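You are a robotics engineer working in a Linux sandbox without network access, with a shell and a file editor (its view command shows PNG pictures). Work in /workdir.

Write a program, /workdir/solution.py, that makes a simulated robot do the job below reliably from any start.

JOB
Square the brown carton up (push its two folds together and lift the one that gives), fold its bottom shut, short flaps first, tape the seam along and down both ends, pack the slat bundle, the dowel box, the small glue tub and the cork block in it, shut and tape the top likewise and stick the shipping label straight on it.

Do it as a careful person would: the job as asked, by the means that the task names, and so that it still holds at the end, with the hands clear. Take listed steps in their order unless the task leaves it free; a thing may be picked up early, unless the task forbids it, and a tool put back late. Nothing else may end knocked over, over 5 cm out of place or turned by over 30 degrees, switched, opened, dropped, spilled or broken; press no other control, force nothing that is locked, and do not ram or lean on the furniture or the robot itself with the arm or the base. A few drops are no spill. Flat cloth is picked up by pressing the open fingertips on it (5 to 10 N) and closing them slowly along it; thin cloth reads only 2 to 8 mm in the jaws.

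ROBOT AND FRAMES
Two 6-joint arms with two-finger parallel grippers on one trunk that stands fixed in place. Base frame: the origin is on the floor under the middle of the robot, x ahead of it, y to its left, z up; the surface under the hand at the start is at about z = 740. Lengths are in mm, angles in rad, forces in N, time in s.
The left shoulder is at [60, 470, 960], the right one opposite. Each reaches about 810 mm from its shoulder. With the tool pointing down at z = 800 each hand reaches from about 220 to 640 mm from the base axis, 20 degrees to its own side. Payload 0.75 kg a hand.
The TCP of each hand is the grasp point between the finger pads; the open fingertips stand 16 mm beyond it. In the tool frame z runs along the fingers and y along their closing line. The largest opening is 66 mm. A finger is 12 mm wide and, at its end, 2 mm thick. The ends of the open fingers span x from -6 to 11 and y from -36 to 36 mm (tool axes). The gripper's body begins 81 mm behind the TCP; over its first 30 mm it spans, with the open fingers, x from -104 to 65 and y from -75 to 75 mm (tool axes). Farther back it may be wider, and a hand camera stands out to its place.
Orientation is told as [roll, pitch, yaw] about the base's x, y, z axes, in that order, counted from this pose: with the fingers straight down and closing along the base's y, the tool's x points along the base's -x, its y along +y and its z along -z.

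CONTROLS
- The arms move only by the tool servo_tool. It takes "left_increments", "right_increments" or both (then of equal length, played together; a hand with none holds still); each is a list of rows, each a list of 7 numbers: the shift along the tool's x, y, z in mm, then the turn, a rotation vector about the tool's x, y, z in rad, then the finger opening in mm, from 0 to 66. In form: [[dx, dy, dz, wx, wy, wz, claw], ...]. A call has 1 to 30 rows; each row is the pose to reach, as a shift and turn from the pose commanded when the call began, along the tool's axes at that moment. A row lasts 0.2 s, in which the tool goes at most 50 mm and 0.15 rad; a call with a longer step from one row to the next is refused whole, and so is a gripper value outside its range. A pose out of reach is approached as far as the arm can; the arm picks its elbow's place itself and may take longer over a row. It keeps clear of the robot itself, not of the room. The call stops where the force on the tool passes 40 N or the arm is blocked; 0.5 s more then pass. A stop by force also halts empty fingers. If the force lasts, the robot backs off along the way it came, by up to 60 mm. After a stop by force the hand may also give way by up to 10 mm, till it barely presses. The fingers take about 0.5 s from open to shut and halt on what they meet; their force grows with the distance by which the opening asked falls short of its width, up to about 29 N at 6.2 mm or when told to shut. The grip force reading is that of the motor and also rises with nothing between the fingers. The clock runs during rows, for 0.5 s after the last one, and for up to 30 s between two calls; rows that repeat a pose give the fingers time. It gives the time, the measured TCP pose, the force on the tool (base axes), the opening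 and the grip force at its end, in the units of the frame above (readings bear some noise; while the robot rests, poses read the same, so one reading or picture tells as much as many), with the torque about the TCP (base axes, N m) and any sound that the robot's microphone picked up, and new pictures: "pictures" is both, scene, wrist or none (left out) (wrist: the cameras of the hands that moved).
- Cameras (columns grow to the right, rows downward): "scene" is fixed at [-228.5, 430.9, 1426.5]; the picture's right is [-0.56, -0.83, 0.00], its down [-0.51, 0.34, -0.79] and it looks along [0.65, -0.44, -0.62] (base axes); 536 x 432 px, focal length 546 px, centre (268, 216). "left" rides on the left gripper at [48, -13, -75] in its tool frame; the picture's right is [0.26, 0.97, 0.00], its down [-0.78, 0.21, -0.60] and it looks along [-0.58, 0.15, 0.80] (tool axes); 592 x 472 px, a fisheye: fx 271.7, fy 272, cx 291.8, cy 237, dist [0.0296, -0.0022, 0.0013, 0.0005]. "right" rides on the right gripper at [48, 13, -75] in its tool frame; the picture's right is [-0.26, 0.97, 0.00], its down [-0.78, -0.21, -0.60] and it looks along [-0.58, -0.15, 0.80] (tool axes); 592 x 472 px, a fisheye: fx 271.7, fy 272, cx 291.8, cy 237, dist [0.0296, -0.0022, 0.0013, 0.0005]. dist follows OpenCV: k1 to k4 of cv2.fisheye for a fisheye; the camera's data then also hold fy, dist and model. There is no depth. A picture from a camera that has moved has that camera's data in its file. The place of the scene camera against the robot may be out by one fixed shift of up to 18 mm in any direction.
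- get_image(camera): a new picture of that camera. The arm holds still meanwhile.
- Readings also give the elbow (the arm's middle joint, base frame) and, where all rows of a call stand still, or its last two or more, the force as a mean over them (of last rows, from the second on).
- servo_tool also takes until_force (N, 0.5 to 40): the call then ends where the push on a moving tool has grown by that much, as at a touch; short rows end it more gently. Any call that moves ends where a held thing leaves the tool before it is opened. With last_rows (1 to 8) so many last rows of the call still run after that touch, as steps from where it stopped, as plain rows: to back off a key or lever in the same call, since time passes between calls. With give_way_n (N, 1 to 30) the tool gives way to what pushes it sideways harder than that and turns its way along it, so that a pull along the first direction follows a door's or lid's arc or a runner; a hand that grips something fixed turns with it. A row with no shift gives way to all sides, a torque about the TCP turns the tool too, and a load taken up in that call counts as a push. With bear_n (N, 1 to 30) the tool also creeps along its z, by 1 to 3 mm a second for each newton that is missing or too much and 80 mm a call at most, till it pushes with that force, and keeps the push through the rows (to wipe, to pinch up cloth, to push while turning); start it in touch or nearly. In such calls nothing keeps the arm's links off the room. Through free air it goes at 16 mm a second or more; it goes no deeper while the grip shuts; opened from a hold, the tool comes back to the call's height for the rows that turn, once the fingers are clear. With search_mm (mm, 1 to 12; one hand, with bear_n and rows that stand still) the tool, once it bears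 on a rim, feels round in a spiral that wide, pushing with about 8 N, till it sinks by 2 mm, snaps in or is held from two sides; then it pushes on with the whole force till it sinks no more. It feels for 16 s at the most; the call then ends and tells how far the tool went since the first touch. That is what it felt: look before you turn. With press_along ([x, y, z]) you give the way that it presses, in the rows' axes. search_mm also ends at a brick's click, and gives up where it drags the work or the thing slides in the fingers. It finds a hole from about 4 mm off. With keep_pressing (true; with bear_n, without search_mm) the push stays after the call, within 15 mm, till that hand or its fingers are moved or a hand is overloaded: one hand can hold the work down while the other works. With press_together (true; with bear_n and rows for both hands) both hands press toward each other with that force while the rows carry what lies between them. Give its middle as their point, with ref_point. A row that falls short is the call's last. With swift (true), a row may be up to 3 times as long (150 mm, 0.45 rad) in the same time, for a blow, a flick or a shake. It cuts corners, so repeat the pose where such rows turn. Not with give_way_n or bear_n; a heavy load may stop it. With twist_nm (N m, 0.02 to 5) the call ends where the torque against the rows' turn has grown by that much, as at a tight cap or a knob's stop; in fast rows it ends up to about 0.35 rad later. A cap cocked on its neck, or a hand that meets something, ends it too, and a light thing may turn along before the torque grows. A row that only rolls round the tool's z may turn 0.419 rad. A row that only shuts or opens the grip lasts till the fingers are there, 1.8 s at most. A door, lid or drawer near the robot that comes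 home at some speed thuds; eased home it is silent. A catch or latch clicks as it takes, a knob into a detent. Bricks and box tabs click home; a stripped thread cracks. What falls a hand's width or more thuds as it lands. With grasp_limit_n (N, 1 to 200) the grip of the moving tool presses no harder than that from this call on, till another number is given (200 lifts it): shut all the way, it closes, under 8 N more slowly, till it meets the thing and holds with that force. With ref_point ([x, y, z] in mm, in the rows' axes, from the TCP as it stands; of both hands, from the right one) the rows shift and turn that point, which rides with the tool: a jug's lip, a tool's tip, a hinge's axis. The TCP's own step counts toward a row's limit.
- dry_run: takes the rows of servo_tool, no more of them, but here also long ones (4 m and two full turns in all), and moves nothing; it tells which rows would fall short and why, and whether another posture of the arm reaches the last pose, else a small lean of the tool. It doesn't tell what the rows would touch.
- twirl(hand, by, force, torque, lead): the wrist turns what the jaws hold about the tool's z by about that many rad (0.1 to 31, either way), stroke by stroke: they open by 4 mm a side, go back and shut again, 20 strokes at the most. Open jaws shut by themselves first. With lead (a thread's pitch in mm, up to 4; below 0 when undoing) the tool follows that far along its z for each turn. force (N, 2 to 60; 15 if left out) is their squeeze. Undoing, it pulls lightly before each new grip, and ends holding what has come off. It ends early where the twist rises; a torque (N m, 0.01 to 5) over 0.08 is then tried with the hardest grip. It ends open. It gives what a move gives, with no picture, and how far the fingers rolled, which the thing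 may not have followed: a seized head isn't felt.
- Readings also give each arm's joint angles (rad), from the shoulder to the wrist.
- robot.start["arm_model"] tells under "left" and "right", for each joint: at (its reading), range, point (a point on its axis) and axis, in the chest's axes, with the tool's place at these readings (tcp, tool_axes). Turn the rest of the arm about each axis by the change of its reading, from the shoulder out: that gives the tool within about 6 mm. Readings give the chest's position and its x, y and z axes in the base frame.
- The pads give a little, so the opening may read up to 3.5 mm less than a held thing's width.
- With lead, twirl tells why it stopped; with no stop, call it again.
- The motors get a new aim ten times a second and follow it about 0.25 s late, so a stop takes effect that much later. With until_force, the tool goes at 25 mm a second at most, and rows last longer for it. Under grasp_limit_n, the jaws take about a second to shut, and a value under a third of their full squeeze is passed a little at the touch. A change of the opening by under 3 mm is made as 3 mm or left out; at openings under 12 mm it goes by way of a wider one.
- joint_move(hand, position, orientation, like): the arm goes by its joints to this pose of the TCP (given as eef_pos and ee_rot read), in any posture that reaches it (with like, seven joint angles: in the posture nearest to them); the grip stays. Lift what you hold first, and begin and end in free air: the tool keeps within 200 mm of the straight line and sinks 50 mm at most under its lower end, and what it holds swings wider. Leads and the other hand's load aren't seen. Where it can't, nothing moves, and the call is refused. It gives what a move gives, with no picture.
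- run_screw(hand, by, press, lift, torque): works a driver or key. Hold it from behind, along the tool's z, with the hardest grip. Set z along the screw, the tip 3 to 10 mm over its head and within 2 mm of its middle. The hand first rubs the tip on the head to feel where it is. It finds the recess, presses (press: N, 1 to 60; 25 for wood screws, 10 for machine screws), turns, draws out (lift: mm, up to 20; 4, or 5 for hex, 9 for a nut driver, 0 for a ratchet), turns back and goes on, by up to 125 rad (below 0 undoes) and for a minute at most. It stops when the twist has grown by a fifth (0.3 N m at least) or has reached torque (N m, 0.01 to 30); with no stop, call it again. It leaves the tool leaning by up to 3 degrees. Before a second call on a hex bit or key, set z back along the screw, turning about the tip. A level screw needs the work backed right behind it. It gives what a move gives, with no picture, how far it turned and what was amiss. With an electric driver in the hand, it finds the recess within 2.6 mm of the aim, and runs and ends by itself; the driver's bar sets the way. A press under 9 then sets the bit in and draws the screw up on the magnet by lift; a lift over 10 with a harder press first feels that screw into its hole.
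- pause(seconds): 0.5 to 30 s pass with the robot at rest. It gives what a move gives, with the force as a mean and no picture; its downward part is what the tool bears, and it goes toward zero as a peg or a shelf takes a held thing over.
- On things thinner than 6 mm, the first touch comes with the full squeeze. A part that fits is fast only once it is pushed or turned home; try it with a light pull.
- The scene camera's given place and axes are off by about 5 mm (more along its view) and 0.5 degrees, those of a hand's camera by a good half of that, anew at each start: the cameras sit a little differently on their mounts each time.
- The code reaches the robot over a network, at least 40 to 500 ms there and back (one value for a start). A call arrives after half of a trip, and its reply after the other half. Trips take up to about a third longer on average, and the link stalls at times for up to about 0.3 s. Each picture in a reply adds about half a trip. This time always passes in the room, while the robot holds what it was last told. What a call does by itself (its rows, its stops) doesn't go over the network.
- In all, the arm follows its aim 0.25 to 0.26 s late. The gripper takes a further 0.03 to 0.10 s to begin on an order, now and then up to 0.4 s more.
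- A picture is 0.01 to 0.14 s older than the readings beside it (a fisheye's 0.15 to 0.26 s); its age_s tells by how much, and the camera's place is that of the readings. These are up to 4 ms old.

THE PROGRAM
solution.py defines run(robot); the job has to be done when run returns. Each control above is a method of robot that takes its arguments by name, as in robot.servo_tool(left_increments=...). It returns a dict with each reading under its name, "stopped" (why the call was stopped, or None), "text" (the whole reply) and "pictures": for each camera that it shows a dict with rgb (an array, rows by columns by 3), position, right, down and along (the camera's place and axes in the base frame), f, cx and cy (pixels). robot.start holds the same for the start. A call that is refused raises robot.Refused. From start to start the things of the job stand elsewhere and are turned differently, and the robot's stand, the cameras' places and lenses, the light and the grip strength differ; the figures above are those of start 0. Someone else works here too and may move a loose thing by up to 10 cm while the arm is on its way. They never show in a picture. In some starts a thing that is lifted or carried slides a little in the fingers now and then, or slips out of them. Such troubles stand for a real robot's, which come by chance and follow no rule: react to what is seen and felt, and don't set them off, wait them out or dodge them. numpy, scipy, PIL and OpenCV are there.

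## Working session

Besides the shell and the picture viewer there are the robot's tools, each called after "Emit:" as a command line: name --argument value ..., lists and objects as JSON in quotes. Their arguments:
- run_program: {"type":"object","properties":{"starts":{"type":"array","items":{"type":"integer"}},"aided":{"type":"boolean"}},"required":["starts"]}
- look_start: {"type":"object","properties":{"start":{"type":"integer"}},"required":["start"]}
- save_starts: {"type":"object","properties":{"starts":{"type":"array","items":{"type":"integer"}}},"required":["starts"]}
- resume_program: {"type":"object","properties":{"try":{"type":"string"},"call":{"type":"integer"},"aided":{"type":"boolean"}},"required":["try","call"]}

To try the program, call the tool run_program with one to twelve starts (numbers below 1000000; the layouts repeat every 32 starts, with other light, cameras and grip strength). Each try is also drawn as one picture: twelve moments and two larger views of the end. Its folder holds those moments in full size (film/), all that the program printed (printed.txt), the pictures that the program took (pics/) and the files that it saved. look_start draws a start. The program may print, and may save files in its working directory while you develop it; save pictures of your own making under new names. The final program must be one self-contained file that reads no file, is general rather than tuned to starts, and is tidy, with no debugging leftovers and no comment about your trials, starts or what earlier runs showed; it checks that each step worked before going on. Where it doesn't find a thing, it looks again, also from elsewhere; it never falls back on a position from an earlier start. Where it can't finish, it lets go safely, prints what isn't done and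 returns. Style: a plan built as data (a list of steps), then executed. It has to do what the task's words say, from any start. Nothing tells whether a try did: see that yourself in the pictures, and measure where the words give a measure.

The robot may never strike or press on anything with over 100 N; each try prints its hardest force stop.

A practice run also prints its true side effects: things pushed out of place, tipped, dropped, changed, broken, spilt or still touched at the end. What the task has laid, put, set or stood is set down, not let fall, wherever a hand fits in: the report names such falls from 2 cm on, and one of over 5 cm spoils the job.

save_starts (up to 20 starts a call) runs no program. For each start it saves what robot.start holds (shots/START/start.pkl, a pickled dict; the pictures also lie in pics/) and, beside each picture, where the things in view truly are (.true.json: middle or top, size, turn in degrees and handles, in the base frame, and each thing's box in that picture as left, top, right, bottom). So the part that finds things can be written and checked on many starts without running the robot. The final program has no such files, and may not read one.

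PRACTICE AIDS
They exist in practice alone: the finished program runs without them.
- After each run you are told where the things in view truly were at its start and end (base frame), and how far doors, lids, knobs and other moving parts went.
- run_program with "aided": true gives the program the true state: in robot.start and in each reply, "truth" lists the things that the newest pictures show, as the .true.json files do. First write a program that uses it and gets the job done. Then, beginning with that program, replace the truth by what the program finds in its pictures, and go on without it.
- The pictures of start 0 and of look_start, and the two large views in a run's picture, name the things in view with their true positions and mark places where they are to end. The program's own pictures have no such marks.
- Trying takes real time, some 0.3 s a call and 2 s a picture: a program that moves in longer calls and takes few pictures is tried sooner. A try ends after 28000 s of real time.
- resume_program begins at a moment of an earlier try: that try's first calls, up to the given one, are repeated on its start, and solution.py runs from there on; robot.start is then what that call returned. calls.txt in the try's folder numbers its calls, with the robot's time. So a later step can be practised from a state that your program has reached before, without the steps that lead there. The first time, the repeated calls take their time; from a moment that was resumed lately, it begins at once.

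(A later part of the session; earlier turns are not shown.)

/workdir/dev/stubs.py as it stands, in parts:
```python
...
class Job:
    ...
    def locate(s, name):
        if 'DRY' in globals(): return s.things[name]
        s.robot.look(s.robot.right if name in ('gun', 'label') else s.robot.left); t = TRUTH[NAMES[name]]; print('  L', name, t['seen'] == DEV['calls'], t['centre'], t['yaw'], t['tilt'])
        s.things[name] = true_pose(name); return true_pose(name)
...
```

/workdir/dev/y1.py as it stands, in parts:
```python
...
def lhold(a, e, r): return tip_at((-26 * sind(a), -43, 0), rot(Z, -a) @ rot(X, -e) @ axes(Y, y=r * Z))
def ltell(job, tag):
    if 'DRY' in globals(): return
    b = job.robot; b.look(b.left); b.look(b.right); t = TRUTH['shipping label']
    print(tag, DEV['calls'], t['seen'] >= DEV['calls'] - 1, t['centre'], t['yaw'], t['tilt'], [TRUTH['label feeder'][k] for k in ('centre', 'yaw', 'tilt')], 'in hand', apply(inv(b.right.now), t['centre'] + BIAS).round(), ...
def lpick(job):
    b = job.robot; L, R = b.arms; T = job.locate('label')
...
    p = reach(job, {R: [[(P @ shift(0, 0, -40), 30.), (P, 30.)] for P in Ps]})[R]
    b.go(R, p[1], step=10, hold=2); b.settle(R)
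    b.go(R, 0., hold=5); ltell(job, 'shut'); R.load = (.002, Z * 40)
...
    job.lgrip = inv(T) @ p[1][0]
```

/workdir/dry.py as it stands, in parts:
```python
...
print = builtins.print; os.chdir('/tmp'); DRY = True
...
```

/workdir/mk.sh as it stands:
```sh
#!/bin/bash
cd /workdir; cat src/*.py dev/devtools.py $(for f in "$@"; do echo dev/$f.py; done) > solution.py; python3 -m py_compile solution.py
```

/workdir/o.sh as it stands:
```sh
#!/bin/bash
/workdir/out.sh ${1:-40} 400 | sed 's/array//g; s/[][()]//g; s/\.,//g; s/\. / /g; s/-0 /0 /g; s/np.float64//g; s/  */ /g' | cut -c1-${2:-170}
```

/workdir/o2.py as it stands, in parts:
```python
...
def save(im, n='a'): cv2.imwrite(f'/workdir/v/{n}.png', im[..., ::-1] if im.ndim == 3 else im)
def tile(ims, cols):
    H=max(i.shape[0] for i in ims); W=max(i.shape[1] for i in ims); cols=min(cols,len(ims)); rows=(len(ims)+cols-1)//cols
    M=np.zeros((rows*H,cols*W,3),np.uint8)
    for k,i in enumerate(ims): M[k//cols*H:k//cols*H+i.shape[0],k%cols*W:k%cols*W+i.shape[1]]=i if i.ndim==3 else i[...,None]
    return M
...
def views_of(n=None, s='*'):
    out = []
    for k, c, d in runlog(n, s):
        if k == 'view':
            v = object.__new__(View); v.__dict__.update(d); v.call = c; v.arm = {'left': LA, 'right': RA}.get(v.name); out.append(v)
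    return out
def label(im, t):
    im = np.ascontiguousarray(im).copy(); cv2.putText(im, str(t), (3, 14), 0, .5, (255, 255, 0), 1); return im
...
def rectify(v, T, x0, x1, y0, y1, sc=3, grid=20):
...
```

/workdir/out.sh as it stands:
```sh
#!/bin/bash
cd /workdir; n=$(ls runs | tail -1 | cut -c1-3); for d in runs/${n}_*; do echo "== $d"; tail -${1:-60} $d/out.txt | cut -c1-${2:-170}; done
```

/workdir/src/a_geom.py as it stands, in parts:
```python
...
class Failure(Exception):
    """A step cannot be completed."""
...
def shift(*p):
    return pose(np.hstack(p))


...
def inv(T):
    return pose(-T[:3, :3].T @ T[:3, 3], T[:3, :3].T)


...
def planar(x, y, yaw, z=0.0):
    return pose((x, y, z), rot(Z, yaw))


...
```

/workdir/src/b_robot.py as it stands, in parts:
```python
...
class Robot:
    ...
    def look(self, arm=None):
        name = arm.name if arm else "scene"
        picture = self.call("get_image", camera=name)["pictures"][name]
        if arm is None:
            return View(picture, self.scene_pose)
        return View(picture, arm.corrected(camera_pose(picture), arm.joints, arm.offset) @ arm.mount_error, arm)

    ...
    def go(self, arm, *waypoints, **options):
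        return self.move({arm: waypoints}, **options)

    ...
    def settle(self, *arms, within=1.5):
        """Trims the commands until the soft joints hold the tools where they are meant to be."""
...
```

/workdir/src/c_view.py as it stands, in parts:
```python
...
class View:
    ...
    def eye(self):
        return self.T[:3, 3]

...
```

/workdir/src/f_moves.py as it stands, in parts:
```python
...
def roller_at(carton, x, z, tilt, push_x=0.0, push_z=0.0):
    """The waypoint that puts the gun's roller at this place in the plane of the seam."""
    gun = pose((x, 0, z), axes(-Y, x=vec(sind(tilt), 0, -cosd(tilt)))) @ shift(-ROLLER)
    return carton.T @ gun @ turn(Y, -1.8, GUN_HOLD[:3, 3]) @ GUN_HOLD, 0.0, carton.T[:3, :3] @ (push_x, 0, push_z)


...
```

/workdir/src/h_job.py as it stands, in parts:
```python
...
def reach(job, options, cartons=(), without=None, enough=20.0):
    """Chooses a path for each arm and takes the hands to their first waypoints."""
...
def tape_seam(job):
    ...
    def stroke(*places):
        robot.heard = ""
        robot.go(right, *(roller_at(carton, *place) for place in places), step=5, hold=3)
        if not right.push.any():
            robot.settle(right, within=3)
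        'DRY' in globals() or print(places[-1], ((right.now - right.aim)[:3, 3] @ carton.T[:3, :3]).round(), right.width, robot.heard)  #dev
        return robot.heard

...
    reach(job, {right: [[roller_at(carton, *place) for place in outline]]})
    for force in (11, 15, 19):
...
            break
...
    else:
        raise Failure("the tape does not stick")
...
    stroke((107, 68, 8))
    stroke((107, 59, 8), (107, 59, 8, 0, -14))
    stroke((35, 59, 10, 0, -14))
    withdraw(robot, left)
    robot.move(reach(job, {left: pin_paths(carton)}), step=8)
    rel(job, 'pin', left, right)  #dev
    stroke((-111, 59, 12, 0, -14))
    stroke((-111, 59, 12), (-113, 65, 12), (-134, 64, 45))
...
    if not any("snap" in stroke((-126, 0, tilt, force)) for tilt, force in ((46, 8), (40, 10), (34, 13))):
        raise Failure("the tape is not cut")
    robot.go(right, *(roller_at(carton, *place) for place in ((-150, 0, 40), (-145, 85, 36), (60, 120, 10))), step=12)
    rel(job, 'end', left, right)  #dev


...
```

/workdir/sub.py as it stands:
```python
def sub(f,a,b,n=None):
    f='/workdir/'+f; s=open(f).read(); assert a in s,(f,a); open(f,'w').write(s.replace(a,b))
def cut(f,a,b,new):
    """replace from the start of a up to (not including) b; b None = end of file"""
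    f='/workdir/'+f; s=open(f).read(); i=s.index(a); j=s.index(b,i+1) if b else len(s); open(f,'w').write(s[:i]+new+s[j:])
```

```bash
cd /workdir && cat > /tmp/e.py <<'EOF'
from sub import *
cut('src/h_job.py','    outline = ','    stroke((107, 68','''    outline = [(145, -10, -2), (130, 70, 0), (35, 59, 10)]
    reach(job, {right: [[roller_at(carton, *place) for place in outline]]})
    for force in (11, 15, 19):
        stroke((126, -10, -2), (126, -10, -2, -force))
        if "rip" in stroke((126, 42, -2, -force)):
            break
        stroke((145, 42, -2), (145, -10, -2))
    else:
        raise Failure("the tape does not stick")
    stroke((128, 42, -2), (132, 70, 0))
''')
cut('src/h_job.py','    stroke((-134, 46, 54))','        raise Failure("the tape is not cut','''    stroke((-134, 46, 62))
    stroke((-126, 46, 62, 8))
    stroke((-126, 0, 62, 8))
    if not any("snap" in stroke((-126, 0, tilt, force)) for tilt, force in ((46, 8), (40, 10), (34, 13))):
''')
cut('dev/y1.py','def lpick',None,'''def lpick(job):
    b = job.robot; L, R = b.arms; T = job.locate('label')
    Ps = [T @ lhold(-90, 9, r) for r in (1, -1)]
    p = reach(job, {R: [[(P @ shift(0, 0, -40), 30.), (P, 30.)] for P in Ps]})[R]
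    b.go(R, p[1], step=10, hold=2); b.settle(R)
    b.go(R, 0., hold=5); ltell(job, 'shut'); R.load = (.002, Z * 40)
    for d in (8, 16, 24, 34, 50): b.go(R, shift(-d * T[:3, 1] + .1 * d * Z) @ p[1][0], step=4, hold=2); ltell(job, d)
    b.go(R, shift(0, 0, 60) @ R.aim, step=8, hold=2); ltell(job, 'up')
    job.lgrip = inv(T) @ p[1][0]
''')
sub('dev/y1.py',"t['foot_top_z'], t['size'],","[TRUTH['label feeder'][k] for k in ('centre', 'yaw', 'tilt')],")
EOF
./py /tmp/e.py; ./mk.sh stubs y1; python3 dry.py 77 return2 | cut -c1-190 | tail -2; ./py -c "
from o2 import *
for v in views_of(77):
    t=v.truth.get('label feeder')
    if v.call>533 and v.name=='right': print(v.call,t['centre'],t['yaw'],t['tilt'], v.hands['right'][0][:3,1].round(2), v.hands['right'][0][:3,3].round())
"
```

```text
  pick 19.8 {'right': ([0], array([-0.59,  0.94,  1.51,  1.01,  1.8 , -1.  ]))}
ok lpick 19.6
534 [519.0, -445.0, 777.0] -90.0 0 [-0.    0.26  0.97] [ 449. -491.  821.]
537 [519.0, -444.0, 778.0] -90.0 1 [0.02 0.26 0.96] [ 449. -491.  817.]
540 [519.0, -441.0, 782.0] -90.0 5 [0.02 0.26 0.97] [ 448. -486.  824.]
543 [518.0, -442.0, 791.0] -87.0 14 [0.03 0.27 0.96] [ 449. -483.  837.]
546 [511.0, -460.0, 777.0] -82.0 0 [0.   0.27 0.96] [ 450. -491.  911.]
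549 [511.0, -460.0, 777.0] -82.0 0 [0.   0.26 0.97] [ 450. -491.  912.]
```

Emit:
resume_program --try "077_start15" --call 524 --aided true

```text
start 15: the program ran to its end; ended at 944 s after 27 calls; force stops 0; side effects: pk label is still touched; picture: runs/078_start15/film.png
truly, at the start (base frame, mm): brown carton middle [433.0, 75.0, 742.0], turned -90.0 degrees; slat bundle middle [451.0, 364.0, 755.0], turned -178.0 degrees; brown carton inside top [393.0, 75.0, 818.0], turned -90.0 degrees; dowel box middle [431.0, 476.0, 757.0], turned 71.0 degrees; small glue tub middle [609.0, 54.0, 757.0], turned 3.0 degrees; cork block middle [610.0, 206.0, 754.0], turned 98.0 degrees; shipping label middle [493.0, -445.0, 815.0], turned -90.0 degrees; brown carton back bottom flap middle [349.0, -75.0, 751.0], turned to 0.0 degrees (shut 90.0, open 0.0); brown carton back wall middle [433.0, -75.0, 751.0], turned to 178.0 degrees (shut 90.0, open 0.0); brown carton left wall middle [433.0, 110.0, 748.0], turned to 2.0 degrees (shut 90.0, open 0.0); brown carton left top flap middle [513.0, 110.0, 748.0], turned to 0.0 degrees (shut 90.0, open 0.0); brown carton left bottom flap middle [353.0, 110.0, 748.0], turned to 0.0 degrees (shut 90.0, open 0.0); brown carton front bottom flap middle [349.0, 75.0, 742.0], turned to 0.0 degrees (shut 90.0, open 0.0); brown carton back top flap middle [517.0, -75.0, 751.0], turned to 0.0 degrees (shut 90.0, open 0.0); brown carton front top flap middle [517.0, 75.0, 742.0], turned to 0.0 degrees (shut 90.0, open 0.0); red tape gun middle [462.0, -291.0, 769.0], turned 10.0 degrees
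truly, at the end (base frame, mm): brown carton middle [352.0, -124.0, 787.0], turned 147.0 degrees; brown carton inside top [394.0, -60.0, 748.0], turned 147.0 degrees; shipping label middle [455.0, -458.0, 866.0], turned -107.0 degrees; label feeder middle [493.0, -459.0, 777.0], turned -106.0 degrees; red tape gun middle [470.0, -287.0, 769.0], turned 7.0 degrees; brown carton left wall middle [485.0, -120.0, 787.0], turned to 87.7 degrees (shut 90.0, open 0.0); brown carton left top flap middle [452.0, -101.0, 829.0], turned to 89.9 degrees (shut 90.0, open 0.0); brown carton front top flap middle [373.0, -93.0, 833.0], turned to 90.2 degrees (shut 90.0, open 0.0)
truly, parts that move: brown carton back bottom flap turns from 90 (shut) to 0 (open) degrees: 0 at the start, 0 to 0 on the way, 0 at the end; brown carton back wall turns from 90 (shut) to 0 (open) degrees: 178 at the start, 92.3 to 178 on the way, 92.3 at the end; brown carton left wall turns from 90 (shut) to 0 (open) degrees: 2 at the start, 2 to 87.7 on the way, 87.7 at the end; brown carton left top flap turns from 90 (shut) to 0 (open) degrees: 0 at the start, 0 to 89.9 on the way, 89.9 at the end; brown carton left bottom flap turns from 90 (shut) to 0 (open) degrees: 0 at the start, 0 to 0 on the way, 0 at the end; brown carton front bottom flap turns from 90 (shut) to 0 (open) degrees: 0 at the start, 0 to 0 on the way, 0 at the end; brown carton back top flap turns from 90 (shut) to 0 (open) degrees: 0 at the start, 0 to 90.3 on the way, 90.2 at the end; brown carton front top flap turns from 90 (shut) to 0 (open) degrees: 0 at the start, 0 to 90.3 on the way, 90.2 at the end
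```

```bash
cd /workdir; ./o.sh 80 170 | grep -v '^ L'
```

```text
== runs/078_start15
restored 077_start15/ck_921.7_374.pkl return2 0.0
 pick 19.8 {'right': 0, -0.59, 0.94, 1.51, 1.01, 1.8 , -1 }
shut 533 True 493.0, -443.0, 817.0 -90.0 2 519.0, -444.0, 779.0, -90.0, 2 in hand -42 8 43 F 5 -4 -8 3.7
8 536 True 490.0, -445.0, 816.0 -93.0 1 516.0, -447.0, 778.0, -93.0, 1 in hand -44 8 42 F 12 -3 -12 3.9
16 539 True 486.0, -446.0, 816.0 -96.0 1 512.0, -450.0, 778.0, -96.0, 1 in hand -47 8 41 F 13 -2 -13 3.9
24 542 True 481.0, -447.0, 816.0 -100.0 1 506.0, -452.0, 778.0, -100.0, 1 in hand -52 8 38 F 13 -2 -14 3.7
34 545 True 474.0, -449.0, 816.0 -104.0 1 499.0, -456.0, 778.0, -104.0, 1 in hand -55 8 34 F 12 -1 -16 3.7
50 548 True 459.0, -454.0, 819.0 -106.0 5 493.0, -459.0, 777.0, -106.0, 0 in hand -59 2 33 F 5 -2 -6 0.0
up 551 True 455.0, -458.0, 866.0 -107.0 23 493.0, -459.0, 777.0, -106.0, 0 in hand -56 -11 32 F 6 -3 -5 0.0
CK lpick call 551 t=944
```

```bash
cd /workdir && cat > /tmp/e.py <<'EOF'
from sub import *
cut('dev/y1.py',"    b.go(R, 0., hold=5); ltell","    b.go(R, shift(0, 0, 60)",'''    b.go(R, 0., hold=5); b.go(R, -14 * Z, hold=2); ltell(job, 'shut'); R.load = (.002, Z * 40)
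    for d in (4, 8, 12, 16, 22, 30): b.go(R, shift(-d * T[:3, 1]) @ p[1][0], step=4, hold=2); ltell(job, d)
    b.go(R, 0 * Z)
''')
sub('dev/y1.py',"b.look(b.left); b.look(b.right); t = TRUTH['ship","b.look(b.right); t = TRUTH['ship")
EOF
./py /tmp/e.py; ./mk.sh stubs y1; python3 dry.py 77 return2 | cut -c1-190 | tail -1
```

```text
ok lpick 23.2
```

Emit:
resume_program --try "077_start15" --call 524 --aided true

```text
start 15: the program ran to its end; ended at 948 s after 25 calls; force stops 0; side effects: pk label is still touched; picture: runs/079_start15/film.png
truly, at the start (base frame, mm): brown carton middle [433.0, 75.0, 742.0], turned -90.0 degrees; slat bundle middle [451.0, 364.0, 755.0], turned -178.0 degrees; brown carton inside top [393.0, 75.0, 818.0], turned -90.0 degrees; dowel box middle [431.0, 476.0, 757.0], turned 71.0 degrees; small glue tub middle [609.0, 54.0, 757.0], turned 3.0 degrees; cork block middle [610.0, 206.0, 754.0], turned 98.0 degrees; shipping label middle [493.0, -445.0, 815.0], turned -90.0 degrees; brown carton back bottom flap middle [349.0, -75.0, 751.0], turned to 0.0 degrees (shut 90.0, open 0.0); brown carton back wall middle [433.0, -75.0, 751.0], turned to 178.0 degrees (shut 90.0, open 0.0); brown carton left wall middle [433.0, 110.0, 748.0], turned to 2.0 degrees (shut 90.0, open 0.0); brown carton left top flap middle [513.0, 110.0, 748.0], turned to 0.0 degrees (shut 90.0, open 0.0); brown carton left bottom flap middle [353.0, 110.0, 748.0], turned to 0.0 degrees (shut 90.0, open 0.0); brown carton front bottom flap middle [349.0, 75.0, 742.0], turned to 0.0 degrees (shut 90.0, open 0.0); brown carton back top flap middle [517.0, -75.0, 751.0], turned to 0.0 degrees (shut 90.0, open 0.0); brown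 carton front top flap middle [517.0, 75.0, 742.0], turned to 0.0 degrees (shut 90.0, open 0.0); red tape gun middle [462.0, -291.0, 769.0], turned 10.0 degrees
truly, at the end (base frame, mm): brown carton middle [352.0, -124.0, 787.0], turned 147.0 degrees; brown carton inside top [394.0, -60.0, 748.0], turned 147.0 degrees; shipping label middle [470.0, -454.0, 862.0], turned -100.0 degrees; label feeder middle [487.0, -464.0, 777.0], turned -103.0 degrees; red tape gun middle [470.0, -287.0, 769.0], turned 7.0 degrees; brown carton left wall middle [485.0, -120.0, 787.0], turned to 87.7 degrees (shut 90.0, open 0.0); brown carton left top flap middle [452.0, -101.0, 829.0], turned to 89.9 degrees (shut 90.0, open 0.0); brown carton front top flap middle [373.0, -93.0, 833.0], turned to 90.2 degrees (shut 90.0, open 0.0)
truly, parts that move: brown carton back bottom flap turns from 90 (shut) to 0 (open) degrees: 0 at the start, 0 to 0 on the way, 0 at the end; brown carton back wall turns from 90 (shut) to 0 (open) degrees: 178 at the start, 178 to 178 on the way, 178 at the end; brown carton left wall turns from 90 (shut) to 0 (open) degrees: 2 at the start, 2 to 87.7 on the way, 87.7 at the end; brown carton left top flap turns from 90 (shut) to 0 (open) degrees: 0 at the start, 0 to 89.9 on the way, 89.9 at the end; brown carton left bottom flap turns from 90 (shut) to 0 (open) degrees: 0 at the start, 0 to 0 on the way, 0 at the end; brown carton front bottom flap turns from 90 (shut) to 0 (open) degrees: 0 at the start, 0 to 0 on the way, 0 at the end; brown carton back top flap turns from 90 (shut) to 0 (open) degrees: 0 at the start, 0 to 90.2 on the way, 90.2 at the end; brown carton front top flap turns from 90 (shut) to 0 (open) degrees: 0 at the start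, 0 to 90.2 on the way, 90.2 at the end
```

```bash
cd /workdir; ./o.sh 80 170 | grep -v '^ L'
```

```text
== runs/079_start15
restored 077_start15/ck_921.7_374.pkl return2 0.0
 pick 19.8 {'right': 0, -0.59, 0.94, 1.51, 1.01, 1.8 , -1 }
shut 534 True 493.0, -445.0, 815.0 -90.0 0 519.0, -445.0, 777.0, -90.0, 0 in hand -44 9 42 F 4 -4 1 4.6
4 536 True 492.0, -445.0, 815.0 -90.0 0 518.0, -445.0, 777.0, -90.0, 0 in hand -43 9 42 F 13 -4 -2 4.6
8 538 True 491.0, -446.0, 816.0 -91.0 0 517.0, -446.0, 777.0, -91.0, 0 in hand -44 10 42 F 15 -3 -1 4.6
12 540 True 490.0, -446.0, 817.0 -93.0 0 516.0, -447.0, 777.0, -93.0, 0 in hand -46 11 41 F 15 -3 -3 4.6
16 542 True 487.0, -448.0, 821.0 -95.0 0 513.0, -449.0, 777.0, -95.0, 0 in hand -47 15 38 F 14 -2 -4 4.6
22 544 True 484.0, -449.0, 821.0 -98.0 0 510.0, -451.0, 777.0, -98.0, 0 in hand -50 14 36 F 16 -1 -4 4.4
30 546 True 480.0, -450.0, 821.0 -100.0 0 506.0, -453.0, 778.0, -100.0, 0 in hand -52 14 34 F 15 -1 -3 4.1
up 549 True 470.0, -454.0, 862.0 -100.0 24 487.0, -464.0, 777.0, -103.0, 0 in hand -52 -11 36 F 6 -3 -6 0.0
CK lpick call 549 t=948
```

```bash
cd /workdir && rm -f v/a.png; cat > /tmp/t.py <<'EOF'
from o2 import *
T=planar(493,-450,-90,817); ims=[]
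for n,k in ((71,225),(8,20),(77,530)):
    v=[v for v in views_of(n) if v.call==k][0]; ims.append(label(rectify(v,T,-70,70,-70,100,2.6,10),f'{n}/{k} {v.eye.round()}'))
save(tile(ims,3))
EOF
./py /tmp/t.py
```

```text
(no output)
```

View /workdir/v/a.png

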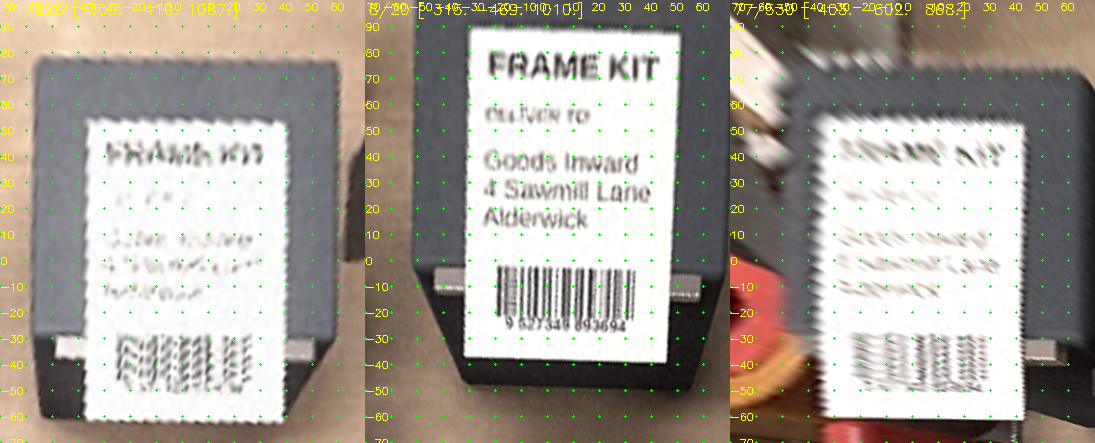

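```bash
cd /workdir && ls && wc -l src/* dev/*
```

```text
__pycache__
cal1.py
cal2.py
cal3.py
cal4.py
design.py
design2.py
design3.py
dev
dry.py
id1.py
mk.sh
mont.py
o.sh
o2.py
ob.pkl
off.py
out.sh
pics
py
runs
shots
solution.py
src
start0
sub.py
v
   125 src/a_geom.py
   269 src/b_robot.py
   114 src/c_view.py
   152 src/d_plan.py
    69 src/e_things.py
   153 src/f_moves.py
   272 src/h_job.py
    86 dev/base.py
    88 dev/devtools.py
    21 dev/e1.py
    13 dev/e2.py
    33 dev/e3.py
    72 dev/kin.py
    66 dev/stubs.py
    73 dev/x0.py
    26 dev/x1.py
    36 dev/x1_square.py
    32 dev/x1_squeeze.py
    26 dev/x1_stand.py
    36 dev/x2.py
    83 dev/x3.py
    64 dev/x3_tape.py
    27 dev/x4.py
    27 dev/x4_long.py
    54 dev/x5.py
    54 dev/x5_tape.py
    27 dev/x6.py
    21 dev/y1.py
    16 dev/y2.py
  2135 total
```

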